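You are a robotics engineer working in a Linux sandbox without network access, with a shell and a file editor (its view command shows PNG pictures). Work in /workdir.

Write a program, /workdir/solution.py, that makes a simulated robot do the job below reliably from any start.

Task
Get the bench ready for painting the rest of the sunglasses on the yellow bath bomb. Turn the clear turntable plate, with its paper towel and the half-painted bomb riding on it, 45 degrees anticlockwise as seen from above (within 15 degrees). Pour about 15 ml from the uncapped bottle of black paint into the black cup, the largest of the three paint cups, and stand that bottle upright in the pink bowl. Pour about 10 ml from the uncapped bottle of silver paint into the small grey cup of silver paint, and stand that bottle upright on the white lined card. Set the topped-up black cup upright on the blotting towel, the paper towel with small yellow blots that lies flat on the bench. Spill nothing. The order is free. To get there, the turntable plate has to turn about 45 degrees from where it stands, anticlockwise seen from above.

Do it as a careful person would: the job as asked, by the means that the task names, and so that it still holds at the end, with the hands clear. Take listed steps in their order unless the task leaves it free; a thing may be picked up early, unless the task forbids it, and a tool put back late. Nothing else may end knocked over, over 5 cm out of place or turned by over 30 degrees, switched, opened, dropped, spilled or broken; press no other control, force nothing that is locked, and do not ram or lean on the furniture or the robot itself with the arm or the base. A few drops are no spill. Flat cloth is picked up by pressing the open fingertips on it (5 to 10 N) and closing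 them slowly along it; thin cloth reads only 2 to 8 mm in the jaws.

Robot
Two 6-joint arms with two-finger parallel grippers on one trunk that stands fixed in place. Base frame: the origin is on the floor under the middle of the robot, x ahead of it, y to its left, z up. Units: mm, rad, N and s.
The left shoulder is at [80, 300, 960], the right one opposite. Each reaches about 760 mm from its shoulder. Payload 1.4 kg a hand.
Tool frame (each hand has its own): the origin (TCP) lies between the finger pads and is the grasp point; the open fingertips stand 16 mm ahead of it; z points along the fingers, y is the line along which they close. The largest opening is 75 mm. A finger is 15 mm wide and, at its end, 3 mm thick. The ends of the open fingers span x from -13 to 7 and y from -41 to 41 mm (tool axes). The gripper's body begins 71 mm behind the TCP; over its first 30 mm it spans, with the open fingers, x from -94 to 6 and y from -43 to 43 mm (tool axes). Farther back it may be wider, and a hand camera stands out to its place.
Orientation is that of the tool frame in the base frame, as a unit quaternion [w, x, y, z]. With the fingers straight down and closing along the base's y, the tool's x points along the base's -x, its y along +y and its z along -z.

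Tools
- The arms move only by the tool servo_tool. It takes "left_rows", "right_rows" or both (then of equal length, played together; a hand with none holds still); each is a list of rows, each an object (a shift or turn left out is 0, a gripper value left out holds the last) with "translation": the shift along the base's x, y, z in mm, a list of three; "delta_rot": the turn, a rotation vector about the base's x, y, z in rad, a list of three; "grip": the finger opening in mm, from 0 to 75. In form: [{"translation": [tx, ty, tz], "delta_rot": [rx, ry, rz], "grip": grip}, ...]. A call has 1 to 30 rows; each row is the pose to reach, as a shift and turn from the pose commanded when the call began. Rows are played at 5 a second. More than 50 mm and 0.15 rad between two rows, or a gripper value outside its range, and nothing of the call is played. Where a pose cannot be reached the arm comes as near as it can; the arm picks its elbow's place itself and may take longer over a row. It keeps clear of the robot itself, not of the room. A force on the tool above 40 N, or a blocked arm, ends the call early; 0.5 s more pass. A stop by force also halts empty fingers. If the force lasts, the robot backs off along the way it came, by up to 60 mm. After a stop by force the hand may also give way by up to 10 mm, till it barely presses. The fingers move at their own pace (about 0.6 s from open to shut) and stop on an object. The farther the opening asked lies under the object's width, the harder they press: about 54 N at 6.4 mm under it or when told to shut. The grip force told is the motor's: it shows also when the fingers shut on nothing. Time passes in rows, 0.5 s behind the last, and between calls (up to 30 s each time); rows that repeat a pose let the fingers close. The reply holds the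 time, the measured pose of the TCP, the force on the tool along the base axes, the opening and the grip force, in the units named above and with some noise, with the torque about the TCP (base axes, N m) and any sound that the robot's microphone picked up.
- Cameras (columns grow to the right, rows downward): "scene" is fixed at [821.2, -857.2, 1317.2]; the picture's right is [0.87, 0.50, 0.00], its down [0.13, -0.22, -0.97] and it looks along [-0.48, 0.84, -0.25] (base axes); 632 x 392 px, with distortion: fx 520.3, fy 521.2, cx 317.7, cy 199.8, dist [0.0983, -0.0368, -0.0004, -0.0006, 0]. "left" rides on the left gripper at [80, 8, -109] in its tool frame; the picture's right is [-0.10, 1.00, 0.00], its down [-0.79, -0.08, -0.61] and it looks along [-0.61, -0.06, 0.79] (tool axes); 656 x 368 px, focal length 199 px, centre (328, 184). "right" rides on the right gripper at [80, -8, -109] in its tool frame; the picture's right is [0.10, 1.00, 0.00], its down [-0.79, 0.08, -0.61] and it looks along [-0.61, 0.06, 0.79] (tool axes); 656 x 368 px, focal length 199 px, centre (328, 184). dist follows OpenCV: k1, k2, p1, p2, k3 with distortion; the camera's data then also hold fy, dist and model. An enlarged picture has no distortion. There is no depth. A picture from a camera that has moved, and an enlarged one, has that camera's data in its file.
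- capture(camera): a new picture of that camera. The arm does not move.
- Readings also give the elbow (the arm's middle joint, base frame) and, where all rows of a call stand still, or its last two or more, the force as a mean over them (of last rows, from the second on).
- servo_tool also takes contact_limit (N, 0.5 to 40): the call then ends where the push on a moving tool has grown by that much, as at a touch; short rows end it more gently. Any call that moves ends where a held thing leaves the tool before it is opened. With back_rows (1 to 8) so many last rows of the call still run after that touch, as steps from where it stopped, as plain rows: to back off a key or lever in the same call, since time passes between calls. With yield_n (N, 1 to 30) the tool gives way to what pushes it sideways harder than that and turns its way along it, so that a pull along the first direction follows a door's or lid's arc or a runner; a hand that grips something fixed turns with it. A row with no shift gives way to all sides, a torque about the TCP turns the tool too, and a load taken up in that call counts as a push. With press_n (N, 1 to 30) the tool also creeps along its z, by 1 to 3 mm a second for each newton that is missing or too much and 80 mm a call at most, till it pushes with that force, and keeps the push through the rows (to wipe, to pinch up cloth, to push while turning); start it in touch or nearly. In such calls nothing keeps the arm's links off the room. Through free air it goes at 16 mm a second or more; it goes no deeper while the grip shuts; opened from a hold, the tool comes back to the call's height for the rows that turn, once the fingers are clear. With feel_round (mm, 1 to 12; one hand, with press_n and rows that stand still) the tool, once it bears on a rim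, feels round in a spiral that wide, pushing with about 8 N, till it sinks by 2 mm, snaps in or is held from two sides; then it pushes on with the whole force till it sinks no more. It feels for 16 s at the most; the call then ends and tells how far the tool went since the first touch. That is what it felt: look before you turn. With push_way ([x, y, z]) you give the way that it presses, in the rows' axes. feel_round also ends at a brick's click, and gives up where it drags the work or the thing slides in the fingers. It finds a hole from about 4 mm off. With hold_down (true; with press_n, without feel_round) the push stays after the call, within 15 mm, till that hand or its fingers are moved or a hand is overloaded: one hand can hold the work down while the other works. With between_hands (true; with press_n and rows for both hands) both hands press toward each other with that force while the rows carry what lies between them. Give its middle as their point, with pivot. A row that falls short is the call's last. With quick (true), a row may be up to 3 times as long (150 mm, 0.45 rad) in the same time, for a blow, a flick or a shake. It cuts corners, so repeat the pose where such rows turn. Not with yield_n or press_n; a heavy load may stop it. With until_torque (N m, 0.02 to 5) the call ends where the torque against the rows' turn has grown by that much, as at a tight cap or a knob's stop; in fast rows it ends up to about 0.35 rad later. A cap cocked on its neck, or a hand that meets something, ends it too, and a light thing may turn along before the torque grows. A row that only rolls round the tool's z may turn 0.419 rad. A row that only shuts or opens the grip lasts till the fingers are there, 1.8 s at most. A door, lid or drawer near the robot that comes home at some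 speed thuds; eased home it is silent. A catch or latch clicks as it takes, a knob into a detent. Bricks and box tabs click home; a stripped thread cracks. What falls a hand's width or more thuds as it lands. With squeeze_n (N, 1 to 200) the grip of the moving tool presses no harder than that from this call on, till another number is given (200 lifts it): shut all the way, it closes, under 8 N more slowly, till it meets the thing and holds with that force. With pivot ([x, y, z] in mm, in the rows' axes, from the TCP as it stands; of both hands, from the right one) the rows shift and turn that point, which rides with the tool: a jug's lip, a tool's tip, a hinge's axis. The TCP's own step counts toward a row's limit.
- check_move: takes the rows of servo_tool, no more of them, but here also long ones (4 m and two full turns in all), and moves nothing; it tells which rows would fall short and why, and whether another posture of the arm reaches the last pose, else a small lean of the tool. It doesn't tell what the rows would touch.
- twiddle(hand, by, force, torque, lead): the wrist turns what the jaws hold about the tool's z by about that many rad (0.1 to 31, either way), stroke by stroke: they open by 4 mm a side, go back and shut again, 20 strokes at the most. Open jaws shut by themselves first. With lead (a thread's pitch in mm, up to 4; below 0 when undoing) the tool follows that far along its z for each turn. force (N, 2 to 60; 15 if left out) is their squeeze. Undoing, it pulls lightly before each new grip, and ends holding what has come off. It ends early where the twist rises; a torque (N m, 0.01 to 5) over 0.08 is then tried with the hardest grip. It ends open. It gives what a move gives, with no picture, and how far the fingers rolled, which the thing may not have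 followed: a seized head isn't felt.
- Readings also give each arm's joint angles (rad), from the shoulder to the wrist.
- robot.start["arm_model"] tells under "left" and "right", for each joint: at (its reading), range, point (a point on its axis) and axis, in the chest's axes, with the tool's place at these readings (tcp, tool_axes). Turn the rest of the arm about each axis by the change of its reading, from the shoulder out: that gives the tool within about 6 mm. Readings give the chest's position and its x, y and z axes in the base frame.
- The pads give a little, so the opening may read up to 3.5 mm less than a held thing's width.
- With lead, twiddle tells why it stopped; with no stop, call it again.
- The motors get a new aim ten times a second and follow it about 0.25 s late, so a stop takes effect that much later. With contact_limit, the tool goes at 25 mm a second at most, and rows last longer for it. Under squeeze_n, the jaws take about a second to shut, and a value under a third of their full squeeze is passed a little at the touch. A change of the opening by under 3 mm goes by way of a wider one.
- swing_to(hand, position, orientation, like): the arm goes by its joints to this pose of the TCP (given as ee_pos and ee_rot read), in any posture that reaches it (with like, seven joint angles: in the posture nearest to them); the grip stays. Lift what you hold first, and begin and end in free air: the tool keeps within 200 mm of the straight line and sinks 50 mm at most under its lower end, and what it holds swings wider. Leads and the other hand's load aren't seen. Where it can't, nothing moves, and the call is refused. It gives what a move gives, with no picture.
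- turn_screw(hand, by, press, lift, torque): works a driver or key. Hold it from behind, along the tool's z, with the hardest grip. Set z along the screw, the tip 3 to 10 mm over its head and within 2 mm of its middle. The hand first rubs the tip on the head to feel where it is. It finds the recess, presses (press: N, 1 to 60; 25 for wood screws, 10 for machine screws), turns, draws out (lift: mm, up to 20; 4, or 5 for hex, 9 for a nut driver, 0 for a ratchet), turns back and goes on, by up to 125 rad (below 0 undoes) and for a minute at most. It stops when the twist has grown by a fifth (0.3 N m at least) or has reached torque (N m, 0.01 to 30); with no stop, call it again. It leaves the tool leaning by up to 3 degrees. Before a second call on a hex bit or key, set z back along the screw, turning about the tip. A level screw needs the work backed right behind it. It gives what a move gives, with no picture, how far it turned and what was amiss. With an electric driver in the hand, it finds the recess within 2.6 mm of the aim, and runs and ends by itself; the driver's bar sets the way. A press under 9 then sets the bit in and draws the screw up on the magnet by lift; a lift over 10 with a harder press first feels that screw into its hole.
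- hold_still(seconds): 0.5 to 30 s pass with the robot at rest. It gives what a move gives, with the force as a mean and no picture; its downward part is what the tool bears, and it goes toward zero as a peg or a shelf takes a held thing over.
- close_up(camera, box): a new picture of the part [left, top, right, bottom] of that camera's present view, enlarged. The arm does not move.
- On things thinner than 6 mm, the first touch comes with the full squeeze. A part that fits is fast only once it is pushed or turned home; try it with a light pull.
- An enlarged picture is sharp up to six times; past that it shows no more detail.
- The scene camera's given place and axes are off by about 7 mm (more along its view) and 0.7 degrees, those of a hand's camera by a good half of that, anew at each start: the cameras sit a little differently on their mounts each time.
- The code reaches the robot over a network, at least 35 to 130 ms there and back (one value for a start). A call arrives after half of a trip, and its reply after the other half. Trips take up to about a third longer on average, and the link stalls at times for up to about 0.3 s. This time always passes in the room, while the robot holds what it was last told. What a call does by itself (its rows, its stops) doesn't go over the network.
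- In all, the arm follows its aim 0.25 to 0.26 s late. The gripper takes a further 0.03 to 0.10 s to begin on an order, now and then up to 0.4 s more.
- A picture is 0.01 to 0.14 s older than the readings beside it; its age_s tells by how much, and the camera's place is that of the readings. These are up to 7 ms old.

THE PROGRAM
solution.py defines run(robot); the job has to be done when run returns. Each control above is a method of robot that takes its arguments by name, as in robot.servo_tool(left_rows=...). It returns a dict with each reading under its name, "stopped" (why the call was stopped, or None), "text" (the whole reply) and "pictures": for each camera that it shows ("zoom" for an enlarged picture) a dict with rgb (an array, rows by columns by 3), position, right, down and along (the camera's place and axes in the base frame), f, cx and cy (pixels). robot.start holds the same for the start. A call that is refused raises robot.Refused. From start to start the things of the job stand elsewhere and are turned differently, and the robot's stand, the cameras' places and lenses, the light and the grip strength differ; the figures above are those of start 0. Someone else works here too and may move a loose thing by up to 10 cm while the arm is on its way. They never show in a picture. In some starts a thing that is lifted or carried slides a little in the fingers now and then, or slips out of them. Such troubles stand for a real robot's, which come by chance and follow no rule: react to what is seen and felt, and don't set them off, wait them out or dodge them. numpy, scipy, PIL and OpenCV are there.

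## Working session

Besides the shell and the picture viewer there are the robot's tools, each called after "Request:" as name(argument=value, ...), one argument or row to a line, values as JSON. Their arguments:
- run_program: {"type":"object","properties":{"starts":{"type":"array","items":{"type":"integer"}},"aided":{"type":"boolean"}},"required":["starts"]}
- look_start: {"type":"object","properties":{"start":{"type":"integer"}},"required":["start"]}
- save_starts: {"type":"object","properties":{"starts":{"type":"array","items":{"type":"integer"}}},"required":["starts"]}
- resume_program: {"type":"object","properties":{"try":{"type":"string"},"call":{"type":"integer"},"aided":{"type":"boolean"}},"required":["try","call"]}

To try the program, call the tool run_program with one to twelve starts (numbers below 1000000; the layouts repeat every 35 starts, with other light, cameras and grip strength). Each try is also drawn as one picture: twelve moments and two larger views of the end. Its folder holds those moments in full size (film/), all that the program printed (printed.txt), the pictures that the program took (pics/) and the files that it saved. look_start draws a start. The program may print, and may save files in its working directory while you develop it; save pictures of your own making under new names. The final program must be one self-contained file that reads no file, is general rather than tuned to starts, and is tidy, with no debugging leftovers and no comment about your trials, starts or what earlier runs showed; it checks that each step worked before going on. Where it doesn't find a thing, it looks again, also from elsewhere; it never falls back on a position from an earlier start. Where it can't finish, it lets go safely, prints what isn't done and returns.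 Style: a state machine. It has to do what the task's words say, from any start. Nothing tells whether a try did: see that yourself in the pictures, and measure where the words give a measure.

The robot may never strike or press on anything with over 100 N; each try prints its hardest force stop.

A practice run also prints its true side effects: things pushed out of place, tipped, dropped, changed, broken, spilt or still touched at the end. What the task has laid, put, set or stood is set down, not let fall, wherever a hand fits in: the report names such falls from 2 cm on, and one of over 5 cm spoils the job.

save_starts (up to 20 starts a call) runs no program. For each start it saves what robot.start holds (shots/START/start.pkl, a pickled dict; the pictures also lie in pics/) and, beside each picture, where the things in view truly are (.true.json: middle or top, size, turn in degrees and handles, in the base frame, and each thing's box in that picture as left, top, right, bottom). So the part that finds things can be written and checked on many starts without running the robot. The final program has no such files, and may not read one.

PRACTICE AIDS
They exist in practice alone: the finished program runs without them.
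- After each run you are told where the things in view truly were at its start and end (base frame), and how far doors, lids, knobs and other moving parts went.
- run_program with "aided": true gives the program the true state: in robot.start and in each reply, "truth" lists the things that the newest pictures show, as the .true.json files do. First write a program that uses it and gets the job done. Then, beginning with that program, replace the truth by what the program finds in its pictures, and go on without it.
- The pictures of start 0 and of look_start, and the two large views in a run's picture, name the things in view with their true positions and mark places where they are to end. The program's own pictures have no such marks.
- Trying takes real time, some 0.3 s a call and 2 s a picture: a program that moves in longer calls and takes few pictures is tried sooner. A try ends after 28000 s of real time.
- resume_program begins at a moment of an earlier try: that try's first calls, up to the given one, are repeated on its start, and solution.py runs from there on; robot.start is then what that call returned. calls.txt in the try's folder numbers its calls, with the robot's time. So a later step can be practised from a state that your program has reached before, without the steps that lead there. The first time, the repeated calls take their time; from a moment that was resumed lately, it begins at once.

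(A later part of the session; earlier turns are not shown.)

```bash
cd /workdir; cat src/p4*.py src/p5*.py
```

```text
# ---------------------------------------------------------------- planning

LEAST_GAP, LEAST_ROOM = 3.0, 0.05
# A pace is a speed, and how far the tool goes before its readings are looked at again.
FAST, LOADED, STEADY, SLOW, GENTLE = (190, 950), (130, 650), (90, 450), (30, 150), (60, 11)
HEADINGS = np.arange(0, 360, 10) * DEG
PARKED = np.array([0.0, -0.45, 0.05, -0.15, 0.0, 0.0])
LIP = np.array([10.0, 0.0, 103.0])
LIP_OVER_RIM, LIP_BEFORE_MIDDLE = 22.0, 8.0
FIRST_TILT, SAFE_TILT, MOST_TILT = 40 * DEG, 75 * DEG, 94 * DEG
PLATE_SIDE, PLATE_TOP, PLATE_RUN_UP = 76.0, 20.0, 10.0
PLATE_PUSHED_AT = np.array([-50.0, PLATE_SIDE + 5, 15.0])


def pointing(heading, pitch):
    """Tool poses with the fingers along a heading, pitched down from level, closing level."""
    return turn("z", heading) @ turn("y", pitch - np.pi / 2) @ FINGERS_DOWN


def side_grips(pitches, heights):
    """Tool poses in a round thing's own frame."""
    pitch, height = combinations(pitches, heights)
    return shift(0, 0, height) @ pointing(0, pitch * DEG)


@dataclass
class Handling:
    """How a kind of thing is gripped. The way in is a series of shifts from the grip, in the thing's frame.
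    The leans are those at which it can be carried, the edges those by which it is followed in the fingers."""
    grips: np.ndarray
    way_in: np.ndarray
    pace: tuple
    lift: float
    opening: float
    squeeze: float
    leans: tuple
    edges: callable


HANDLING = {BOTTLE: Handling(side_grips([26, 30, 36, 43, 50], [50, 54, 58]), shift([-60, -30, 0], 0, [78, 39, 0]),
                             STEADY, lift=75.0, opening=66.0, squeeze=50.0, leans=(0, 20, 40), edges=ring_edges),
            BLACK_CUP: Handling(side_grips([38, 40, 43, 47, 52, 60, 70], [26]), shift([-55, -40, 0], 0, [65, 2, 0]),
                                GENTLE, lift=35.0, opening=OPEN, squeeze=20.0, leans=(0,), edges=low_edges)}
BOMB = Shape(wall=((50, 0), (50, 55)))
STREAM = Shape(wall=((13, 0), (13, LIP_OVER_RIM + 4)))


def pouring_pose(cup, heading, spin, tilt):
    """A bottle's poses over the cup, tilted toward a heading, and spun about its own axis."""
    height = cup.shape.height + LIP_OVER_RIM + 125 * np.maximum(np.cos(tilt) - np.cos(78 * DEG), 0)
    return (shift(*cup.place) @ turn("z", heading) @ shift(-LIP_BEFORE_MIDDLE, 0, height)
            @ turn("y", tilt) @ shift(*-LIP) @ turn("z", spin))


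def pushing_pose(plate, turned, orientation, clear=0.0):
    """Tool poses with the shut fingertips at the bare side of the plate, or clear of it, once it has turned so far."""
    tip = carry(plate.pose @ turn("z", turned) @ shift(0, clear, 0), PLATE_PUSHED_AT[None])[..., 0, :]
    return shift(*np.moveaxis(tip, -1, 0)) @ orientation @ shift(-1, 0, -14)


def strain(margin, least):
    """A cost that grows as a margin shrinks, steeply below the least that is wanted, and has no bound below half of that."""
    tight = least / np.maximum(margin, least / 2)
    return np.where(tight < 2, 4 * np.maximum(tight, tight ** 3), np.inf)


def look_up(table, *indices):
    return ndimage.map_coordinates(table, indices, order=1, mode="nearest")


def apart(balls, others):
    """The least gap between sets of balls and one other set."""
    gap = np.full(balls.shape[:-2], np.inf)
    for other in others:
        gap = np.minimum(gap, (norm(balls[..., :3] - other[:3]) - balls[..., 3]).min(-1) - other[3])
    return gap


def coarse(balls):
    """Fewer and larger balls that fill the same space."""
    balls = balls.reshape(-1, 4)
    balls = balls[np.argsort(-balls[:, 3])]
    return balls[np.unique(balls[:, :3] // 25, axis=0, return_index=True)[1]] + [0, 0, 0, 12]


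def rising(arm, pose, height, inward):
    """Postures from the pose up toward a height, and by a share of that toward the shoulder, while in reach."""
    rise = max(height - pose[2, 3], 0)
    way = (arm.base - pose)[:2, 3]
    first = shift(0, 0, min(rise, 20)) @ pose
    q = arm.solve(straight(pose, first, shift(*way / norm(way) * inward * max(rise - 20, 0), rise) @ pose))
    room = arm.room(q)
    return q[np.logical_and.accumulate(room >= min(room[0], LEAST_ROOM))]


class Planner:
    """Knows what stands on the bench, and picks the ways of working that leave the most room."""

    def __init__(self, things, clutter):
        self.things = things
        self.clutter = (ndimage.distance_transform_edt(~clutter) - 0.5) * CLUTTER_GRID.cell

    def gap(self, balls, things):
        """The least gap between each set of balls and the given things or the clutter."""
        centres = balls[..., :3]
        cells = (centres - [*CLUTTER_GRID.low, BENCH]) / CLUTTER_GRID.cell
        distance = look_up(self.clutter, *np.moveaxis(cells, -1, 0))
        for thing in things:
            if thing.shape.wall:
                local = centres - thing.place
                distance = np.minimum(distance, look_up(thing.shape.distances, local[..., 2], norm(local[..., :2])))
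        return (distance - balls[..., 3]).min(-1)

    def others(self, *left_out):
        return [thing for thing in self.things if thing not in left_out]

    def cost(self, arm, q, opening, things):
        """The cost of each of several series of postures."""
        cost = strain(arm.room(q).min(-1), LEAST_ROOM)
        possible = np.flatnonzero(np.isfinite(cost))
        for some in np.array_split(possible, len(possible) * q.shape[1] // 3000 + 1):
            if len(some):
                balls = arm.balls(q[some], opening)
                over_bench = (balls[..., 2] - 1.25 * balls[..., 3]).min(-1) - BENCH
                cost[some] += strain(np.minimum(self.gap(balls, things), 1.5 * over_bench).min(-1), LEAST_GAP)
        return cost

    def costs(self, arm, series, grips, opening, things):
        """The costs, by grip and series, of leading a thing through several series of poses."""
        return np.array([self.cost(arm, arm.solve(series @ grip), opening, things) for grip in grips])

    def stands(self, arm, thing, grips, spots, extra=0.0):
        """For each grip, the least cost of taking or leaving the thing at one of the spots, and its pose."""
        spot, heading = combinations(np.arange(len(spots)), HEADINGS)
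        poses = shift(*np.transpose(spots))[spot] @ turn("z", heading)
        handling = HANDLING[thing.shape]
        way = np.concatenate([straight(*handling.way_in, spacing=50), shift(0, 0, [handling.lift])])
        costs = self.costs(arm, poses[:, None] @ way, grips, handling.opening, self.others(thing))
        sights = np.linspace((poses @ grips[:, None] @ arm.mount)[..., :3, 3], poses[:, :3, 3] + 20 * UP, 8, axis=-2)
        hidden = self.gap(np.insert(sights, 3, 8.0, -1), self.others(thing)) < 0
        costs += 2 * hidden + grips[:, 2, 3:] / 12 + np.broadcast_to(extra, len(spots))[spot]
        return costs.min(1), poses[costs.argmin(1)]

    def pours(self, arm, bottle, cup, grips):
        """For each grip, the least cost of pouring into the cup, and the heading and spin for it."""
        heading, spin = combinations(HEADINGS, HEADINGS)
        tilts = np.linspace(FIRST_TILT, MOST_TILT, 5)
        series = pouring_pose(cup, heading[:, None], spin[:, None], tilts)
        stream = Thing("stream", STREAM, shift(0, 0, cup.shape.height) @ cup.pose)
        costs = self.costs(arm, series, grips, 2 * BOTTLE.radius, self.others(bottle) + [stream])
        balls = carry_balls(series[spin == 0], BOTTLE.balls)
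        costs += np.repeat(strain(self.gap(balls, self.others(bottle, cup)).min(-1), 2 * LEAST_GAP), len(HEADINGS))
        return costs.min(1), np.c_[heading, spin][costs.argmin(1)]

    def pushes(self, arm, plate, angle):
        """The least cost of pushing the plate round by the angle, and the tool's orientation for it."""
        heading, pitch, roll = combinations(np.arange(-90, -6, 7.5) * DEG, np.r_[22:40:2, 40:71:6] * DEG,
                                            np.arange(-105, 106, 15) * DEG)
        orientations = pointing(heading + yaw(plate.pose), pitch) @ turn("z", roll)
        turned = np.linspace(0, angle, 4)
        series = pushing_pose(plate, turned, orientations[:, None])
        ends = shift(0, 0, 50) @ pushing_pose(plate, turned[[0, -1]], orientations[:, None], PLATE_RUN_UP)
        cost = self.cost(arm, arm.solve(np.concatenate([series, ends], 1)), 0.0,
                         self.others(plate) + [Thing("bomb", BOMB, plate.pose)])
        _, y, z, radius = carry_balls(np.linalg.inv(plate.pose @ turn("z", turned)) @ series,
                                      np.concatenate(finger_balls(0.0))).T
        on_towel = (np.minimum(PLATE_SIDE - y, PLATE_TOP + 6 - z) + radius).max((0, 1))
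        cost += 2 * np.maximum(on_towel - 2, 0)
        return cost.min(), orientations[cost.argmin()]

    def free_spots(self, thing, goal=None):
        """Spots for the thing to stand on, well inside a goal or else round its old place, and a cost for each."""
        if goal is None:
            x, y = combinations(*[np.linspace(-75, 75, 7)] * 2)
            spots = thing.place + np.c_[x, y, 0 * x]
        elif goal.shape is BLOTTER:
            x, y = combinations(*(np.linspace(-1, 1, count) * (side / 2 - thing.shape.radius - 2)
                                  for side, count in zip(goal.shape.sides, (13, 5))))
            spots = carry(goal.pose, np.c_[x, y, np.full(len(x), goal.shape.floor)])
        else:
            return [goal.place + goal.shape.floor * UP], 0.0
        gap = self.gap(carry_balls(shift(*spots.T), thing.shape.balls), self.others(thing))
        return spots, strain(gap, LEAST_GAP) + 2 * np.hypot(x / x.max(), y / y.max())

    def route(self, arm, goal, other):
        """Postures that take the arm over everything to the goal posture. A load leans no more than at the ends."""
        paths = []
        for height, inward in [(BENCH, 0)] + list(itertools.product((990, 1030, 1070, 1110, 1150), (0, 0.7))):
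            first, last = (rising(arm, pose, height, inward) for pose in (arm.pose, arm.tool(goal)))
            for via in ([], [PARKED]) if arm.load is None else ([],):
                across = joint_line(first[-1], *via, last[-1])
                if arm.load:
                    held = arm.tool(across) @ arm.hold
                    held = levelled(held, np.linspace(*lean(held[[0, -1]]), len(held)))
                    across = arm.solve(held @ np.linalg.inv(arm.hold))
                paths.append(np.concatenate([first, across, last[::-1]]))
        costs = [self.route_cost(arm, path, coarse(other.bulk(other.joints))) for path in paths]
        if not np.isfinite(min(costs)):
            raise NoRoom(f"no clear way was found for the {arm.hand} arm")
        return paths[np.argmin(costs)]

    def route_cost(self, arm, path, other_arm):
        """Margins count in full only away from the path's two ends, which are given."""
        tools = arm.tool(path)
        steps = step_between(tools[:-1], tools[1:])
        along = np.r_[0, np.cumsum(norm(steps[:, :3]) + 100 * norm(steps[:, 3:]))]
        inside = np.minimum(along, along[-1] - along)
        balls = arm.bulk(path)
        lowest = (balls[..., 2] - balls[..., 3]).min(-1) - BENCH
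        gap = np.min([self.gap(balls, self.others(arm.load)), lowest, apart(balls, other_arm)], 0)
        room = arm.room(path)
        ends = [0, -1]
        if gap.min() < min(LEAST_GAP, gap[ends].min() - 1) or room.min() < min(0, room[ends].min() - 0.01):
            return np.inf
        aside = np.minimum(*(norm(tools[:, :2, 3] - tools[k, :2, 3]) for k in ends))
        tight = np.maximum(np.minimum(30, 0.4 * inside) - gap, 0).max()
        low = np.maximum(np.minimum(BOTTLE.height + 12, 3 * aside) - lowest, 0).max()
        return tight + 0.2 * low + along[-1] / 100

    def lookouts(self, arm, thing, near):
        """Postures from which the arm's camera looks down at the thing, past the hand and its load.
        The first is the best, and near the given one; the later ones look from elsewhere and from farther off."""
        heading, nod, distance, column, row = combinations(
            HEADINGS, HANDLING[arm.load.shape].leans if arm.load else (0, 20, 40, 60),
            (170, 210, 270, 350, 450), (-0.6, 0.6) if arm.load else (-0.6, 0, 0.6), (-0.55, -0.25))
        grip = np.linalg.inv(arm.hold) if arm.load else pointing(0, 50 * DEG)
        cameras = turn("z", heading) @ turn("y", nod * DEG) @ grip @ arm.mount
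        ways = np.einsum("nij,nj->ni", cameras[:, :3, :3], np.c_[column, row, np.ones(len(row))])
        ways /= norm(ways)[:, None]
        points = carry(thing.pose, thing.shape.marks[0].points[::2])
        cameras[:, :3, 3] = points.mean(0) - distance[:, None] * ways
        q = arm.solve(cameras @ np.linalg.inv(arm.mount))
        cost = (strain(arm.room(q), LEAST_ROOM) + np.abs(np.arcsin(-ways[:, 2]) / DEG - 52) / 8
                + 3 * np.abs(np.log(distance / (130 + 2.5 * thing.shape.radius))) + norm(q - near))
        q, eyes, distance, cost = (values[np.isfinite(cost)] for values in (q, cameras[:, :3, 3], distance, cost))
        balls = arm.bulk(q)
        lowest = (balls[:, 3:, 2] - balls[:, 3:, 3]).min(1) - BENCH
        sights = points[:, None] + (eyes[:, None] - points)[:, :, None] * np.linspace(0.05, 0.6, 12)[:, None]
        hidden = self.gap(np.insert(sights, 3, 3.0, -1), self.others(thing, arm.load)) < 0
        cost += strain(np.minimum(self.gap(balls, self.others(arm.load)), lowest), 4 * LEAST_GAP)
        cost += np.maximum(BOTTLE.height + 12 - lowest, 0) / 20 + 8 * hidden.mean(1)
        while np.isfinite(cost).any():
            yield q[cost.argmin()]
            cost = np.where(norm(eyes - eyes[cost.argmin()]) < 120, np.inf, cost - distance / 150)


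# ---------------------------------------------------------------- driving an arm

FINGERTIP = np.array([6.5, 0.0, 16.5])
FINGERTIP_BOX = [235, 110, 421, 214]
# How far friction keeps each joint back, and how much farther as the arm reaches out.
JOINT_FRICTION, REACH_FRICTION = np.array([[3.0, 8.5, 6.0, 5.0, 6.0, 4.5], [1.0, 6.5, 0.0, 0.0, 0.0, 0.0]]) / 1000


class Link:
    """The robot, and its newest readings."""

    def __init__(self, robot):
        self.robot, self.reply = robot, robot.start

    def play(self, aims, **options):
        """Leads each arm through its list of aims."""
        self.reply = self.robot.servo_tool(**{arm.hand + "_rows": arm.rows(own) for arm, own in aims.items()}, **options)
        for arm, own in aims.items():
            arm.aim = arm.read_pose if self.reply["stopped"] else own[-1]
        if self.reply["stopped"]:
            raise Trouble(f"a move was stopped: {self.reply['stopped']}")

    def wait(self, seconds):
        self.reply = self.robot.hold_still(seconds=seconds)

    def picture(self, camera):
        return self.robot.capture(camera=camera)["pictures"][camera]

    def enlarged(self, camera, box):
        return self.robot.close_up(camera=camera, box=box)["pictures"]["zoom"]


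class Arm:
    """One arm. Its joints and poses are the true ones: readings plus what the pictures have shown."""

    def __init__(self, link, hand):
        self.link, self.hand = link, hand
        self.base = self.read_base = shift(60, 300 * HANDS[hand], 960)
        self.offset = self.usual_offset = np.zeros(6)
        self.drive = self.sag = np.zeros(6)
        self.aim = self.read_pose
        self.mount = np.linalg.inv(self.aim) @ camera_pose(link.reply["pictures"][hand])
        self.opening = OPEN
        self.load = None
        self.hold = None

    @property
    def read_joints(self):
        return joints_of(self.hand, self.link.reply)

    @property
    def read_pose(self):
        return tool_pose(self.read_base, self.read_joints)

    @property
    def joints(self):
        return self.read_joints + self.offset

    @property
    def pose(self):
        return self.tool(self.joints)

    @property
    def width(self):
        return self.link.reply[self.hand + "_width"]

    def is_holding(self):
        return self.opening == 0 and self.width > 12

    def holds_well(self):
        """Whether the fingers are still near where the load is meant to be gripped."""
        return norm((HANDLING[self.load.shape].grips - np.linalg.inv(self.hold))[:, :3, 3]).min() < 9

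    def tool(self, q):
        return tool_pose(self.base, q)

    def solve(self, poses):
        return solve_joints(self.base, poses)

    def room(self, q):
        return joint_room(q - self.offset)

    def parts(self):
        return arm_parts(self.base, self.joints, self.width, self.mount)

    def balls(self, q, opening):
        return np.concatenate(arm_parts(self.base, q, opening, self.mount), -2)

    def bulk(self, q):
        """The balls of the arm with its fingers as they are, and of its load."""
        if self.load is None:
            return self.balls(q, max(self.opening, self.width))
        return np.concatenate([self.balls(q, self.width), carry_balls(self.tool(q) @ self.hold, self.load.shape.balls)], -2)

    def rows(self, aims):
        return [{"translation": step[:3].tolist(), "delta_rot": step[3:].tolist(), "grip": float(self.opening)}
                for step in step_between(self.aim, np.array(aims))]

    def send(self, aims, **options):
        self.link.play({self: aims}, **options)

    def paced(self, path, pace):
        """Splits a path of postures into calls, each of which sets off and ends softly."""
        speed, stride = pace
        tools = self.tool(path)
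        steps = step_between(tools[:-1], tools[1:])
        effort = np.max([norm(steps[:, :3]), 290 * norm(steps[:, 3:]),
                         220 * np.abs(np.diff(path, axis=0)).max(1)], 0)
        along = np.r_[0, np.cumsum(effort + 1e-6)]
        calls = int(along[-1] / stride) + 1
        rows = np.arange(int(5 * along[-1] / calls / speed) + 4)
        shares = np.minimum(np.minimum(rows, rows[::-1]) + 0.5, 3)
        done = (np.arange(calls)[:, None] + np.cumsum(shares) / shares.sum()) / calls
        return np.stack([np.interp(done * along[-1], along, q) for q in path.T], -1)

    def aims(self, postures):
        """Aims for the postures. Each joint is led by as much as its friction and the load keep it back."""
        leads = []
        for last, q in zip([self.joints, *postures], postures):
            self.drive = np.clip(self.drive + (q - last) / 0.005, -1, 1)
            leads.append((JOINT_FRICTION + REACH_FRICTION * np.sin(q[1])) * self.drive + self.sag)
        return list(tool_pose(self.read_base, postures - self.offset + leads))

    def follow(self, path, pace):
        for postures in self.paced(path, pace):
            aims = self.aims(postures)
            self.send(aims + aims[-1:])
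            self.sag = np.clip(self.sag + 0.7 * (postures[-1] - self.joints), -0.025, 0.025)

    def move(self, *poses, pace=STEADY):
        """Moves the tool along straight lines."""
        self.follow(self.solve(straight(self.pose, *poses)), pace)

    def settle(self, goal, within=1.3):
        """Brings the tool closely to a goal that is near."""
        for _ in range(3):
            miss = step_between(self.pose, goal)
            if norm(miss[:3]) > within or norm(miss[3:]) > 0.6 * DEG * within:
                self.move(goal, pace=GENTLE)

    def touch_down(self, goal):
        """Lowers the load till it stands, which is about at the goal. What holds it back there is no sag."""
        sag = self.sag
        for _ in range(2):
            if self.pose[2, 3] > goal[2, 3] + 1.5:
                self.move(shift(0, 0, -2.5) @ goal, pace=GENTLE)
        self.sag = sag

    def grip(self, opening, **options):
        self.opening = opening
        self.send([self.aim] * 3, **options)

    def saw_from(self, camera):
        """Takes over the camera pose that a located picture has shown."""
        def misfit(extra):
            miss = step_between(self.tool(self.read_joints + self.usual_offset + extra),
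                                camera @ np.linalg.inv(self.mount))
            return np.r_[miss[:3] / 0.15, miss[3:] / (0.08 * DEG), extra / (0.6 * DEG)]
        self.offset = self.usual_offset + least_squares(misfit, np.zeros(6)).x


def follow_together(arms, paths):
    """Plays a path with each arm at the same time."""
    for calls in itertools.zip_longest(*(arm.paced(path, FAST) for arm, path in zip(arms, paths))):
        calls = [[arm.aim] if postures is None else arm.aims(postures) for arm, postures in zip(arms, calls)]
        count = max(map(len, calls)) + 1
        arms[0].link.play({arm: aims + aims[-1:] * (count - len(aims)) for arm, aims in zip(arms, calls)})


def fingertips_in_camera(views, opening):
    """Rays to the two fingertips and how far these are apart, from close-ups against the bench."""
    grey = blur(np.max([view.rgb.mean(-1) for view in views], 0).astype(np.float32), 1.0)
    dark = grey < (np.percentile(grey, 60) + np.percentile(grey[-20:], 10)) / 2
    labels, count = ndimage.label(dark)
    if count < 2:
        raise Trouble("the fingertips do not show in the hand's camera")
    tips = []
    for finger in 1 + np.argsort(-np.bincount(labels.ravel())[1:])[:2]:
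        pixels = np.argwhere(labels == finger)[:, ::-1]
        top = pixels[:, 1].min()
        tips.append([pixels[pixels[:, 1] <= top + 4, 0].mean(), top])
    return views[0].rays(np.array(tips)), opening + 3.3


def mount_from_tips(rotation, rays, apart):
    """The camera's pose in the tool, given its turn and the rays to the two fingertips."""
    ways = rays @ rotation.T
    ways /= norm(ways[:, ::2])[:, None]
    mount = shift(*(FINGERTIP - ways.mean(0) * apart / abs(ways[0, 1] - ways[1, 1])))
    mount[:3, :3] = rotation
    return mount


# How far these may be off: an arm's joints, its camera's turn, its base's place and turn.
ARM_SPREAD = np.repeat([2.5 * DEG, 0.35 * DEG, 8.0, 1 * DEG], [6, 3, 3, 3])


def calibrate(arms, tips, shots, views):
    """Fits each arm's joint offsets, camera mount and base to the registered views, and these to scale."""
    middle = np.array([550.0, 0.0, BENCH])

    def in_base(x, pose):
        out = turn("z", x[0] * DEG) @ shift(*-middle) @ pose
        out[:3, 3] = middle + (1 + x[1] / 100) * out[:3, 3] + [10 * x[2], 10 * x[3], 0]
        return out

    def builds(x):
        for arm, tip, error in zip(arms, tips, x[4:].reshape(len(arms), -1) * ARM_SPREAD):
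            turned = nudge(arm.mount, np.r_[0, 0, 0, error[6:9]])
            yield error[:6], mount_from_tips(turned[:3, :3], *tip), nudge(arm.read_base, error[9:])

    def misfit(x):
        out = [x[4:]]
        for (offset, mount, base), taken in zip(builds(x), shots):
            readings, poses = zip(*((q, in_base(x, view.pose)) for q, view in taken if view.located))
            miss = step_between(tool_pose(base, readings + offset) @ mount, np.array(poses))
            out.append((miss / np.repeat([0.6, 0.15 * DEG], 3)).ravel())
        return np.concatenate(out)

    if min(sum(view.located for _, view in taken) for taken in shots) < 4:
        raise Trouble("too few pictures show the bench top")
    fit = least_squares(misfit, np.zeros(4 + len(arms) * len(ARM_SPREAD)), loss="soft_l1", f_scale=3.0)
    for arm, (offset, mount, base) in zip(arms, list(builds(fit.x))):
        arm.offset = arm.usual_offset = offset
        arm.mount, arm.base = mount, base
    for view in views:
        view.pose = view.expected = in_base(fit.x, view.pose) if view.located else view.expected
```

```bash
cd /workdir; cat src/p6*.py
```

```text
# ---------------------------------------------------------------- keeping track of the bench

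SURVEY = np.array([[0.0, 0.05, -0.35, -0.1, 0.0, 0.0], [0.45, 0.42, -0.6, -0.1, -0.6, 1.7],
                   [-0.2, 0.5, -0.7, -0.1, -0.6, 2.0], [0.0, 0.75, -1.05, -0.4, -0.1, 1.2],
                   [-0.5, 0.2, -0.45, -0.1, 0.0, 0.3], [0.5, 0.45, -0.8, -0.1, 0.0, -0.5],
                   [0.2, 0.5, -0.7, -0.1, 0.6, -2.0], [-0.45, 0.42, -0.6, -0.1, 0.6, -1.7]])
# Name, shape, and how far ahead it is looked for.
SOUGHT = [("turntable", TURNTABLE, 900), ("blotting towel", BLOTTER, 900), ("pink bowl", BOWL, 690),
          ("card", CARD, 690), ("black cup", BLACK_CUP, 690), ("silver cup", SILVER_CUP, 690),
          ("black bottle", BOTTLE, 690), ("silver bottle", BOTTLE, 690), ("lid", LID, 690), ("other lid", LID, 690)]
LEAST_LIKENESS, LEAST_AGREEMENT, LEAST_FIT, GOOD_FIT = 0.35, 0.42, 0.5, 0.7
FARTHEST_MOVE = 130.0
MOST_LOOKS = 5


class Bench:
    """The robot's two arms, its cameras, and what these have shown of the bench."""

    def __init__(self, robot):
        self.link = Link(robot)
        self.arms = [Arm(self.link, hand) for hand in HANDS]
        self.things = {}
        self.doubted = {}
        self.watchful = True
        self.map = self.scene_pose = self.planner = None

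    def other(self, arm):
        return self.arms[1 - self.arms.index(arm)]

    def standing(self, *left_out):
        return self.planner.others(*left_out, *(arm.load for arm in self.arms))

    def go(self, arm, posture):
        arm.follow(self.planner.route(arm, posture, self.other(arm)), LOADED if arm.load else FAST)

    def park(self, arm):
        if np.abs(arm.joints - PARKED).max() > 0.1:
            self.go(arm, PARKED)

    def survey(self, swing):
        """Maps the bench top and calibrates the arms, from postures swung aside so far. Returns the views taken."""
        arms = self.arms
        follow_together(arms, [arm.solve(straight(arm.pose, shift(0, 0, max(1030 - arm.pose[2, 3], 0)) @ arm.pose))
                               for arm in arms])
        shots, close_ups, readings = [[], []], [[], []], {}
        for k, posture in enumerate(SURVEY + [swing, 0, 0, 0, 0, 0]):
            follow_together(arms, [joint_line(arm.joints, posture) for arm in arms])
            views = [View(self.link.picture(camera)) for camera in [*HANDS] + ["scene"] * (k == 0)]
            readings.update((view, [arm.read_joints for arm in arms]) for view in views)
            for arm, view, taken, enlarged in zip(arms, views, shots, close_ups):
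                taken.append((arm.read_joints, view))
                if k in (1, 2, 6):
                    enlarged.append(View(self.link.enlarged(arm.hand, FINGERTIP_BOX)))
        follow_together(arms, [joint_line(arm.joints, PARKED) for arm in arms])
        views = list(readings)
        register(views)
        calibrate(arms, [fingertips_in_camera(v, arm.width) for v, arm in zip(close_ups, arms)], shots, views)
        self.scene_pose = views[2].pose
        views = [view for view in views if view.located]
        for view in views:
            for arm, q in zip(arms, readings[view]):
                for part in arm_parts(arm.base, q + arm.offset, arm.width, arm.mount):
                    view.hide(part)
        self.map = BenchMap(views)
        return views

    def find_things(self, views):
        found = {}
        for name, shape, ahead in SOUGHT:
            pose, fit = search(shape, views, (300, -780), (ahead, 680), found.values())
            if fit > LEAST_LIKENESS:
                found[name] = Thing(name, shape, refine(shape, views, pose)[0])
            elif shape is not LID:
                raise Trouble(f"the {name} was not found")
        black, silver = found["black bottle"], found["silver bottle"]
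        if paint_darkness(black, views) < paint_darkness(silver, views):
            black.pose, silver.pose = silver.pose, black.pose
        self.things = found
        self.planner = Planner(list(found.values()), find_clutter(views, found.values()))

    def hide_arms(self, view):
        for arm in self.arms:
            for part in arm.parts():
                view.hide(part)
            if arm.load:
                view.cover(view.free, carry(arm.pose @ arm.hold, arm.load.shape.skin()))

    def doubt(self, thing, alarm=()):
        if not thing.lost:
            self.doubted.setdefault(thing, {}).update(alarm)

    def view(self, arm=None):
        """A picture from the arm's camera, or else the scene camera, placed on the map.
        It corrects the arm's pose, and casts doubt on things whose place it shows bare."""
        camera, pose = (arm.hand, arm.pose @ arm.mount) if arm else ("scene", self.scene_pose)
        view = View(self.link.picture(camera), pose)
        self.hide_arms(view)
        self.map.locate(view)
        if view.located:
            if arm:
                arm.saw_from(view.pose)
            for thing in self.standing():
                from_above = view.eye[2] - BENCH > max(120, 0.25 * norm(view.eye - thing.place))
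                share = bare_share(thing, view)
                if from_above and share > max(thing.shape.most_bare, thing.false_alarms.get(camera, 0) + 0.15):
                    self.doubt(thing, {camera: share})
        return view

    def watch(self, *arms):
        """Makes sure through the given cameras that nothing has moved. Returns the last view."""
        views = [self.view(arm) for arm in arms]
        if self.doubted and self.watchful:
            raise Moved(f"the {next(iter(self.doubted)).name} does not show where it was")
        return views[-1]

    def watch_all(self):
        self.watch(None, *self.arms)

    def close_up(self, arm, view, points):
        """An enlarged picture of the points, from where the arm has just taken the view."""
        pixels = view.project(points)
        low, high = pixels.min(0), pixels.max(0)
        size = np.clip(1.25 * ((high - low) / view.size).max(), 1 / 6, 1) * view.size
        corner = np.clip((low + high - size) / 2, 0, view.size - size)
        box = np.r_[corner, corner + size].round().astype(int).tolist()
        close = View(self.link.enlarged(arm.hand, box), view.pose)
        close.bench_tone = view.bench_tone
        self.hide_arms(close)
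        return close

    def looks(self, arm, thing, near):
        """Looks for the thing from one lookout after another, and yields the close-ups in which it is found."""
        views = []
        for posture in itertools.islice(self.planner.lookouts(arm, thing, near), MOST_LOOKS):
            try:
                self.go(arm, posture)
            except NoRoom:
                continue
            view = self.view(arm)
            if not view.located:
                continue
            views.append(view)
            taken = [other for other in self.standing(thing)
                     if not (other.shape.floor or thing.shape.floor or other in self.doubted)]
            pose, fit = search(thing.shape, views, thing.place[:2] - FARTHEST_MOVE, thing.place[:2] + FARTHEST_MOVE,
                               taken, thing.place[2])
            close = self.close_up(arm, view, carry(pose, thing.shape.skin()))
            pose, agreement = refine(thing.shape, [close], pose)
            if fit > LEAST_LIKENESS and agreement > LEAST_AGREEMENT:
                alarms = self.doubted.pop(thing, {})
                if norm(pose[:2, 3] - thing.place[:2]) < 4:
                    thing.false_alarms.update(alarms)
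                thing.pose, thing.lost = pose, False
                yield close

    def inspect(self, arm, thing, near=None):
        """Finds the thing anew."""
        if next(self.looks(arm, thing, arm.joints if near is None else near), None) is None:
            thing.lost = True
            self.doubted.pop(thing, None)
            raise Trouble(f"the {thing.name} was not found standing")

    def gauge(self, arm, cup, near):
        """Finds the cup anew, and returns how much paint it holds."""
        for close in self.looks(arm, cup, near):
            level = paint_level(cup, close)
            if level:
                return millilitres(cup, level)
        raise Trouble(f"the paint in the {cup.name} could not be seen")

    def fit_near(self, arm, thing, edges):
        """Fits a thing that the arm's camera shows near by, by the given kind of edges."""
        view = self.watch(arm)
        pose, spread = (arm.pose @ arm.hold, HELD) if thing is arm.load else (thing.pose, STANDING)
        points, normals = edges(thing.shape, (np.linalg.inv(pose) @ view.pose)[:3, 3])
        close = self.close_up(arm, view, carry(pose, np.r_[points + 0.5 * spread[2] * UP, points - 2 * spread[2] * UP]))
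        close.free[:] = 1
        close.cover(close.free, carry(view.pose @ np.linalg.inv(arm.mount), PALM_FACE))
        for other in self.standing(thing):
            if other.shape.wall and norm(other.place - view.eye) < norm(carry(pose, points).mean(0) - view.eye):
                close.cover(close.free, carry(other.pose, other.shape.skin()))
        return fit_edges((points, normals), close, pose, spread)

    def sight(self, arm, thing):
        """Corrects the place of a thing that stands right before the fingers."""
        pose, fit = self.fit_near(arm, thing, side_edges)
        if fit < LEAST_FIT or norm((pose - thing.pose)[:2, 3]) > 8:
            self.doubt(thing)
            raise Moved(f"the {thing.name} does not show before the fingers")
        thing.pose[:2, 3] = pose[:2, 3]

    def check_load(self, arm):
        """Looks at how the load sits in the fingers. If it has slid far, the plan no longer holds."""
        if not arm.is_holding():
            raise Trouble(f"the {arm.load.name} is not in the fingers")
        pose, fit = self.fit_near(arm, arm.load, HANDLING[arm.load.shape].edges)
        hold, waist = np.linalg.inv(arm.pose) @ pose, shift(0, 0, 0.7 * arm.load.shape.height)
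        change = step_between(np.eye(4), np.linalg.inv(arm.hold @ waist) @ hold @ waist)
        slide = np.abs(change / [4, 3, 1.5, 3 * DEG, DEG, DEG]).max()
        if fit > GOOD_FIT and slide > 1:
            arm.hold = hold
            if slide > 3:
                raise Moved(f"the {arm.load.name} has slid in the fingers")
```

```bash
cd /workdir; cat src/p7*.py; ls dev; cat dev/trace.py dev/rec.py
```

```text
# ---------------------------------------------------------------- the job

PLATE_TURN, PLATE_SLACK = 45 * DEG, 9 * DEG
PORTION, ML_SLACK, MOST_MORE_TILT, POUR_SECONDS = 0.75, 1.5, 1.5 * DEG, 4.0
SURVEY_SWINGS = (0.0, 0.2, -0.2)
MOST_TROUBLES, MOST_STEPS = 6, 80


class State(enum.Enum):
    SURVEY, CHOOSE, TURN, PICK, POUR, PLACE, PUT_BACK, RECOVER, FINISH = range(9)


def tilt_for(poured):
    """The tilt at which about so many millilitres have run out of a bottle."""
    return np.interp(poured, (0, 7.3, 10.5, 20), (83, 85, 86.2, 90.8)) * DEG


@dataclass(eq=False)
class Dose:
    """Paint to be poured, in portions that each aim a little short of what is missing."""
    cup: Thing
    wanted: float
    before: float = None
    poured: float = 0.0
    portions: int = 0
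    last_tilt: float = 0.0
    last_hold: np.ndarray = None

    @property
    def done(self):
        return self.poured > self.wanted - ML_SLACK

    def next_tilt(self, hold):
        """A bottle that has slid since the last portion may have been tilted less than was thought."""
        aim = tilt_for(self.poured + max(PORTION, 0.3 * self.portions) * (self.wanted - self.poured))
        if not self.portions:
            return aim
        likely = tilt_for(self.poured)
        last = self.last_tilt if hold is self.last_hold else min(self.last_tilt, likely)
        return last + min(aim - likely, MOST_MORE_TILT)

    def note(self, in_cup):
        if not self.portions:
            self.before = in_cup
        self.poured = in_cup - self.before


@dataclass(eq=False)
class Errand:
    """A thing to be stood on its goal, after its dose is poured, and after the dose that it waits for."""
    thing: Thing
    goal: Thing
    dose: Dose = None
    waits_for: Dose = None
    troubles: float = 0.0

    @property
    def ready(self):
        return self.waits_for is None or self.waits_for.done

    def undone(self):
        left = []
        if self.dose and not self.dose.done:
            left.append(f"the {self.dose.cup.name} has had {self.dose.poured:.0f} of {self.dose.wanted:.0f} ml")
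        offset = carry(np.linalg.inv(self.goal.pose), self.thing.place[None])[0, :2]
        sides = self.goal.shape.sides
        on_goal = all(np.abs(offset) < np.array(sides) / 2 - self.thing.shape.wall[0][0]) if sides else norm(offset) < 20
        if self.thing.lost or not on_goal:
            left.append(f"the {self.thing.name} does not stand on the {self.goal.name}")
        return left


class PlateErrand:
    def __init__(self, plate):
        self.thing, self.wanted, self.troubles = plate, yaw(plate.pose) + PLATE_TURN, 0.0

    @property
    def missing(self):
        return wrapped(self.wanted - yaw(self.thing.pose))

    @property
    def ready(self):
        return self.missing > 0

    def undone(self):
        if -1.5 * PLATE_SLACK < self.missing < PLATE_SLACK:
            return []
        return [f"the plate has turned by {(PLATE_TURN - self.missing) / DEG:.0f} degrees"]


def cheapest(options, what):
    """The option with the least cost, which stands first in each, without that cost."""
    cost, *choice = min(options, key=lambda option: option[0])
    if not np.isfinite(cost):
        raise NoRoom(f"there is no room to {what}")
    return choice


class Job:
    """The state machine. Each state has a method of its name, which returns the next state."""

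    def __init__(self, robot):
        self.bench = Bench(robot)
        self.troubles = (Trouble, robot.Refused)
        self.errands = []
        self.errand = self.arm = None
        self.surveys = 0

    def run(self):
        state = State.SURVEY
        for _ in range(MOST_STEPS):
            if state is State.FINISH:
                break
            try:
                state = getattr(self, state.name.lower())()
            except self.troubles as trouble:
                print(f"{state.name}: {trouble}")
                state = self.after(trouble, state)
        self.finish()

    def after(self, trouble, state):
        if state is State.SURVEY:
            return State.SURVEY if self.surveys < len(SURVEY_SWINGS) else State.FINISH
        self.errand.troubles += 0.4 if isinstance(trouble, Moved) else 1
        if self.errand.troubles > 2 * MOST_TROUBLES:
            return State.FINISH
        cramped = isinstance(trouble, NoRoom) and self.arm.load and state in (State.POUR, State.PLACE)
        return State.PUT_BACK if cramped else State.RECOVER

    def use(self, arm):
        self.bench.park(self.bench.other(arm))
        self.arm = arm

    def survey(self):
        self.surveys += 1
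        self.bench.find_things(self.bench.survey(SURVEY_SWINGS[self.surveys - 1]))
        things = self.bench.things
        black_paint = Dose(things["black cup"], 15.0)
        self.errands = [PlateErrand(things["turntable"]),
                        Errand(things["silver bottle"], things["card"], Dose(things["silver cup"], 10.0)),
                        Errand(things["black bottle"], things["pink bowl"], black_paint),
                        Errand(things["black cup"], things["blotting towel"], waits_for=black_paint)]
        self.errand, self.arm = self.errands[0], self.bench.arms[0]
        return State.CHOOSE

    def choose(self):
        self.bench.park(self.arm)
        self.bench.watch_all()
        left = [e for e in self.errands if e.undone() and e.ready and e.troubles < MOST_TROUBLES]
        if not left:
            return State.FINISH
        self.errand = min(left, key=lambda errand: errand.troubles // 2)
        return State.TURN if isinstance(self.errand, PlateErrand) else State.PICK

    def turn(self):
        """Pushes the plate round by its bare side, with the fingers shut."""
        bench, plate, angle = self.bench, self.errand.thing, self.errand.missing
        orientation, arm = cheapest([(*bench.planner.pushes(arm, plate, angle), arm) for arm in bench.arms],
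                                    "push the plate")
        self.use(arm)
        arc = pushing_pose(plate, np.linspace(0, angle, 12), orientation)
        before, after = pushing_pose(plate, [0, angle], orientation, PLATE_RUN_UP)
        arm.grip(0.0, squeeze_n=20.0)
        bench.go(arm, arm.solve(shift(0, 0, 50) @ before))
        bench.watch(arm)
        arm.move(shift(0, 0, 12) @ before, pace=GENTLE)
        bench.watch(arm)
        arm.move(before, pace=GENTLE)
        arm.settle(before, within=2.5)
        arm.move(*arc, pace=SLOW)
        bench.view(arm)
        arm.move(after, shift(0, 0, 10) @ after, pace=GENTLE)
        arm.move(shift(0, 0, 50) @ after)
        plate.pose = plate.pose @ turn("z", angle)
        pivot = plate.place
        bench.inspect(arm, plate)
        plate.pose[:3, 3] = pivot
        if self.errand.undone():
            raise Trouble(self.errand.undone()[0])
        return State.CHOOSE

    def ways_to_pick(self, arm):
        """For each grip, the cost of the whole errand, the arm, the grip, and the thing's pose for it."""
        planner, thing, dose = self.bench.planner, self.errand.thing, self.errand.dose
        grips = HANDLING[thing.shape].grips
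        costs, poses = planner.stands(arm, thing, grips, [thing.place])
        costs += planner.stands(arm, thing, grips, *planner.free_spots(thing, self.errand.goal))[0]
        possible = np.isfinite(costs)
        if dose and not dose.done and possible.any():
            costs[possible] += planner.pours(arm, thing, dose.cup, grips[possible])[0]
        return list(zip(costs, itertools.repeat(arm), grips, poses))

    def pick(self):
        bench, thing = self.bench, self.errand.thing
        handling = HANDLING[thing.shape]
        if thing.lost:
            bench.inspect(self.arm, thing)
        arm, grip, thing.pose = cheapest(sum(map(self.ways_to_pick, bench.arms), []), f"handle the {thing.name}")
        self.use(arm)
        arm.grip(handling.opening)
        bench.go(arm, arm.solve(thing.pose @ handling.way_in[0] @ grip))
        bench.sight(arm, thing)
        for way, pace in zip(handling.way_in[1:], (STEADY, handling.pace)):
            arm.move(thing.pose @ way @ grip, pace=pace)
            bench.sight(arm, thing)
            arm.settle(thing.pose @ way @ grip)
        arm.load, arm.hold = thing, np.linalg.inv(grip)
        arm.grip(0.0, squeeze_n=handling.squeeze)
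        bench.view(arm)
        arm.hold = np.linalg.inv(arm.pose) @ thing.pose
        arm.hold[1, 3] = 0
        arm.move(shift(0, 0, 15) @ arm.pose, pace=GENTLE)
        bench.check_load(arm)
        return self.with_load()

    def with_load(self):
        if self.errand.troubles >= MOST_TROUBLES or not self.arm.holds_well():
            return State.PUT_BACK
        return State.POUR if self.errand.dose and not self.errand.dose.done else State.PLACE

    def way_to_pour(self):
        """The best way to pour with the bottle as it is held: a function from tilts to tool poses."""
        arm, cup = self.arm, self.errand.dose.cup
        (heading, spin), = cheapest(zip(*self.bench.planner.pours(arm, arm.load, cup, [np.linalg.inv(arm.hold)])),
                                    f"pour into the {cup.name}")
        return lambda tilt: pouring_pose(cup, heading, spin, tilt) @ np.linalg.inv(arm.hold)

    def pour(self):
        """Measures the paint in the cup, and pours one more portion if that is too little."""
        bench, arm, dose = self.bench, self.arm, self.errand.dose
        near = arm.joints if dose.portions else arm.solve(self.way_to_pour()(FIRST_TILT))
        dose.note(bench.gauge(arm, dose.cup, near))
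        if dose.done:
            return State.PLACE
        tool_at = self.way_to_pour()

        def tilt_to(angle, pace):
            arm.move(*tool_at(np.linspace(lean(arm.pose @ arm.hold), angle, 9)[1:]), pace=pace)

        bench.go(arm, arm.solve(tool_at(FIRST_TILT)))
        bench.check_load(arm)
        tilt = dose.next_tilt(arm.hold)
        if tilt > MOST_TILT:
            raise Trouble(f"too little paint comes out of the {arm.load.name}")
        arm.settle(tool_at(FIRST_TILT), within=6.0)
        try:
            tilt_to(SAFE_TILT, STEADY)
            bench.watch_all()
            dose.portions += 1
            dose.last_tilt, dose.last_hold = tilt, arm.hold
            tilt_to(tilt, GENTLE)
            bench.link.wait(POUR_SECONDS)
            dose.last_tilt = lean(arm.pose @ arm.hold)
        finally:
            tilt_to(FIRST_TILT, STEADY)
        return State.POUR

    def way_to_stand(self, goal=None):
        """The best pose in which to let go of the load: upright, or if there is no room for that, nearly."""
        planner, arm, thing = self.bench.planner, self.arm, self.arm.load
        for tips in np.array([[0, 0], [4, -4], [8, -8]]) * DEG:
            tipped = shift(0, 0, thing.shape.wall[0][0] * tips[0]) @ turn("y", np.unique(tips))
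            costs, poses = planner.stands(arm, thing, tipped @ np.linalg.inv(arm.hold), *planner.free_spots(thing, goal))
            if np.isfinite(costs).any():
                return (poses @ tipped)[costs.argmin()]
        raise NoRoom(f"there is no room to set down the {thing.name}")

    def place(self):
        arm, goal = self.arm, self.errand.goal
        self.bench.inspect(arm, goal, arm.solve(shift(0, 0, 100) @ self.way_to_stand(goal) @ np.linalg.inv(arm.hold)))
        self.set_down(self.way_to_stand(goal))
        if self.errand.undone():
            raise Trouble(self.errand.undone()[0])
        return State.CHOOSE

    def put_back(self):
        try:
            pose = self.way_to_stand()
        except NoRoom:
            pose = self.arm.load.pose
        self.set_down(pose)
        return State.CHOOSE

    def set_down(self, pose):
        """Stands the load at the pose, lets go, and looks whether it stands."""
        bench, arm, thing = self.bench, self.arm, self.arm.load
        handling = HANDLING[thing.shape]

        def tool_at(height):
            return shift(0, 0, height) @ pose @ np.linalg.inv(arm.hold)

        bench.go(arm, arm.solve(tool_at(handling.lift)))
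        bench.watch(None, bench.other(arm))
        bench.check_load(arm)
        arm.move(tool_at(18))
        bench.check_load(arm)
        arm.settle(tool_at(8), within=2.0)
        arm.touch_down(tool_at(0))
        thing.pose = shift(0, 0, -thing.shape.wall[0][0] * lean(pose)) @ levelled(pose)
        grip = np.linalg.inv(thing.pose) @ arm.pose
        arm.grip(handling.opening)
        arm.load = None
        arm.move(*thing.pose @ handling.way_in[:0:-1] @ grip, pace=handling.pace)
        arm.move(thing.pose @ handling.way_in[0] @ grip)
        bench.inspect(arm, thing)

    def recover(self):
        """Takes stock after a trouble: what is still held, and where the doubted things are."""
        bench, arm = self.bench, self.arm
        arm.grip(arm.opening)
        if arm.load and not arm.is_holding():
            arm.load.pose = shift(*(arm.pose @ arm.hold)[:2, 3], BENCH)
            bench.doubt(arm.load)
            arm.load = None
            arm.grip(OPEN)
        for thing in list(bench.doubted):
            if arm.load is None:
                self.use(min(bench.arms, key=lambda arm: norm(arm.base[:3, 3] - thing.place)))
            bench.inspect(self.arm, thing)
        return self.with_load() if arm.load else State.CHOOSE

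    def finish(self):
        """Sets down whatever is still held, takes the hand away, and tells what is left undone."""
        if not self.errands:
            print("Not done: nothing was touched, as the bench could not be made out.")
            return
        self.bench.watchful = False
        for step in [self.put_back] * bool(self.arm.load) + [lambda: self.bench.park(self.arm)]:
            try:
                step()
            except self.troubles as trouble:
                print(f"FINISH: {trouble}")
                if self.arm.load:
                    break
        left = [line for errand in self.errands for line in errand.undone()]
        print("Not done: " + "; ".join(left) + "." if left else "The bench is ready for painting.")


def run(robot):
    Job(robot).run()
G.pkl
V0.pkl
b1.py
b2.py
bd.py
bl.py
cal.pkl
dry.py
dry2.py
dry3.py
ed.py
ex1.py
ex2.py
ex3.py
ex4.py
ex5.py
f1.py
f2.py
f3.py
fa.py
fake.py
fr.py
fr2.py
fr3.py
fr4.py
fr5.py
fr6.py
fr7.py
g1.py
g2.py
g3.py
g4.py
ga.py
ge.py
h1.py
h2.py
h3.py
h4.py
h5.py
kin.py
kin0.py
ld.py
mv.py
o1.py
o2.py
o3.py
only_plate.py
ov.py
pl1.py
pl2.py
pl3.py
pl4.py
po.py
po2.py
po3.py
pt.py
py.py
py2.py
rec.py
reg.py
replay.py
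s1.py
sd.py
sh.py
show.py
sl.py
sv.py
sv1.pkl
sv10.pkl
sv21.pkl
sv28.pkl
sv4.pkl
sv8.pkl
tips.py
tl.py
tools_truth.py
trace.py
u1.py
u2.py
u3.py
u4.py
u5.py

# ---- dev tracing
np.set_printoptions(precision=1,suppress=True,linewidth=220)
_TR=[];_D=[]
_TN={'turntable':'turntable plate','blotting towel':'blotting paper towel','pink bowl':'pink weighing bowl','card':'batch card','black cup':'black paint cup','silver cup':'silver paint cup','black bottle':'black paint bottle','silver bottle':'silver paint bottle'}
def _t(*a):
    c=[l[2]['clock'] for l in ROBOT.log[-8:] if 'clock' in l[2]]
    _TR.append('%d %s '%(len(ROBOT.log)-1,c[-1] if c else '')+' '.join('%.2f'%x if isinstance(x,(float,np.floating)) else str(x) for x in a))
def _tru(name):
    t=ROBOT.__dict__.get('truth',{}).get(_TN.get(name))
    return '' if not t else 'TRUE %s %s'%(t['centre'],t.get('now',t.get('tilt')))
def _wrap(owner,name,after,before=None):
    f=owner[name] if isinstance(owner,dict) else getattr(owner,name)
    def g(*a,**k):
        b=before(*a,**k) if before else None
        r=f(*a,**k)
        if after: after(r,*a,**k) if b is None else after(r,b,*a,**k)
        return r
    owner.__setitem__(name,g) if isinstance(owner,dict) else setattr(owner,name,g)
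def _keep(tag,B,arm,v):
    _D.append(dict(tag=tag,call=len(ROBOT.log)-1,hand=arm and arm.hand,f=v.f,centre=v.centre,pose=v.pose,expected=v.expected,located=v.located,bench_tone=v.bench_tone,free=np.packbits(v.free>.99),
      tool=arm and arm.pose,hold=arm and arm.hold,load=arm and arm.load and arm.load.name,width=arm and arm.width,mount=arm and arm.mount,things={n:t.pose.copy() for n,t in B.things.items()},held=[a.load.name for a in B.arms if a.load],truth=dict(ROBOT.__dict__.get('truth',{}))))
def _view(v,B,arm=None):
    _keep('view',B,arm,v)
    _t('view',arm and arm.hand,v.located,step_between(v.expected,v.pose)/[1,1,1,DEG,DEG,DEG],{t.name:round(float(s),2) for t in B.standing() for s in [bare_share(t,v)] if s>.1 and v.located} or '',
       *(['held',carry(arm.pose@arm.hold,[[0,0,arm.load.shape.height/2]])[0],lean(arm.pose@arm.hold)/DEG,_tru(arm.load.name),'w',arm.width] if arm and arm.load else []))
_wrap(Bench,'view',_view)
_wrap(Bench,'close_up',lambda v,B,arm,*a:_keep('close',B,arm,v))
_G=globals()
_wrap(_G,'search',lambda r,*a,**k:_t('  search',r[0][:2,3],yaw(r[0])/DEG,r[1]))
_wrap(_G,'refine',lambda r,*a,**k:_t('  refine',r[0][:2,3],yaw(r[0])/DEG,r[1]))
_wrap(_G,'fit_edges',lambda r,s,v,p,sp,*a:_t('  edges','held' if sp is HELD else 'stand',step_between(np.eye(4),np.linalg.inv(p)@r[0])/[1,1,1,DEG,DEG,DEG],r[1]))
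_wrap(_G,'paint_level',lambda r,c,*a:_t('  level',r,'ml',millilitres(c,r or 0)))
_wrap(Dose,'note',lambda r,d,x:(_t('DOSE',d.cup.name,d.poured,'at',(d.last_tilt or 0)/DEG,'next',d.next_tilt(d.last_hold)/DEG),d.poured and print('dose',round(d.poured,1),round(d.last_tilt/DEG,1),end='; ')))
def _moved(r,a,*P,pace=STEADY):
    _t('  move',pace[0],step_between(a.pose,P[-1])/[1,1,1,DEG,DEG,DEG],'sag',(a.sag*1e3).round().astype(int))
_wrap(Arm,'move',_moved)
_M=[]
_wrap(Arm,'send',lambda r,a,*x,**k:_M.append((len(ROBOT.log)-1,a.hand,a.pose,a.hold if a.load else None,a.load and a.load.name)))
_wrap(Arm,'settle',lambda r,b,a,g,**k:_t('  settle',b[0]/[1,1,1,DEG,DEG,DEG],'->',step_between(a.pose,g)/[1,1,1,DEG,DEG,DEG]),lambda a,g,**k:[step_between(a.pose,g)])
_wrap(Arm,'grip',lambda r,a,o,**k:_t('  grip',o,'w',a.width,'f',a.link.reply[a.hand+'_gripper_force'],'z',a.pose[2,3]))
_wrap(Bench,'inspect',lambda r,B,a,t,*x:_t('INSPECTED',t.name,t.place,yaw(t.pose)/DEG,_tru(t.name)))
_wrap(Bench,'go',lambda r,B,a,q:_t('  went',a.hand,a.pose[:3,3],np.round(q,2).tolist()))
for _s in State:
    _wrap(Job,_s.name.lower(),None,lambda j,_s=_s:_t('==',_s.name,j.errand and j.errand.thing.name))
_wrap(Job,'after',None,lambda j,t,*a:_t('!!',repr(t)))
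def run(robot):
    j=Job(robot)
    try: j.run()
    finally:
        import pickle
        open('trace.txt','w').write('\n'.join(_TR)+'\n')
        B=j.bench;pickle.dump((_D,B.map and B.map.texture,B.planner and B.planner.clutter<0,[(a.base,a.usual_offset,a.mount) for a in B.arms],_M),open('D.pkl','wb'))
        print('clock',B.link.reply['clock'],'pics',len(_D))

# ---- dev recorder
import pickle as _pk, traceback as _tb, time as _tm
_run = run; _T0 = _tm.time()
class _Rec:
    def __init__(s, robot):
        s._r = robot; s.start = robot.start; s.Refused = robot.Refused; s.log = [('start', {}, s._slim(robot.start))]
    def _slim(s, r):
        r = dict(r); r['pictures'] = {c: {k: v for k, v in p.items() if k != 'rgb'} for c, p in r.get('pictures', {}).items()}
        return r
    def __getattr__(s, name):
        f = getattr(s._r, name)
        def call(**kw):
            if len(s.log) > 900 or _tm.time() - _T0 > 4200: raise RuntimeError('watchdog')
            r = f(**kw); s.log.append((name, kw, s._slim(r)))
            if 'truth' in r and r['truth']: s.truth = {**s.__dict__.get('truth', {}), **{t['name']: t for t in r['truth']}}
            return r
        return call
def run(robot):
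    global ROBOT
    ROBOT = r = _Rec(robot); t = _tm.time()
    try: _run(r)
    except Exception: open('tb.txt','w').write(_tb.format_exc()); print(_tb.format_exc()[-200:])
    finally:
        _pk.dump(r.log, open('log.pkl', 'wb')); print('real s', round(_tm.time() - t), 'cpu', round(_tm.process_time()))
```

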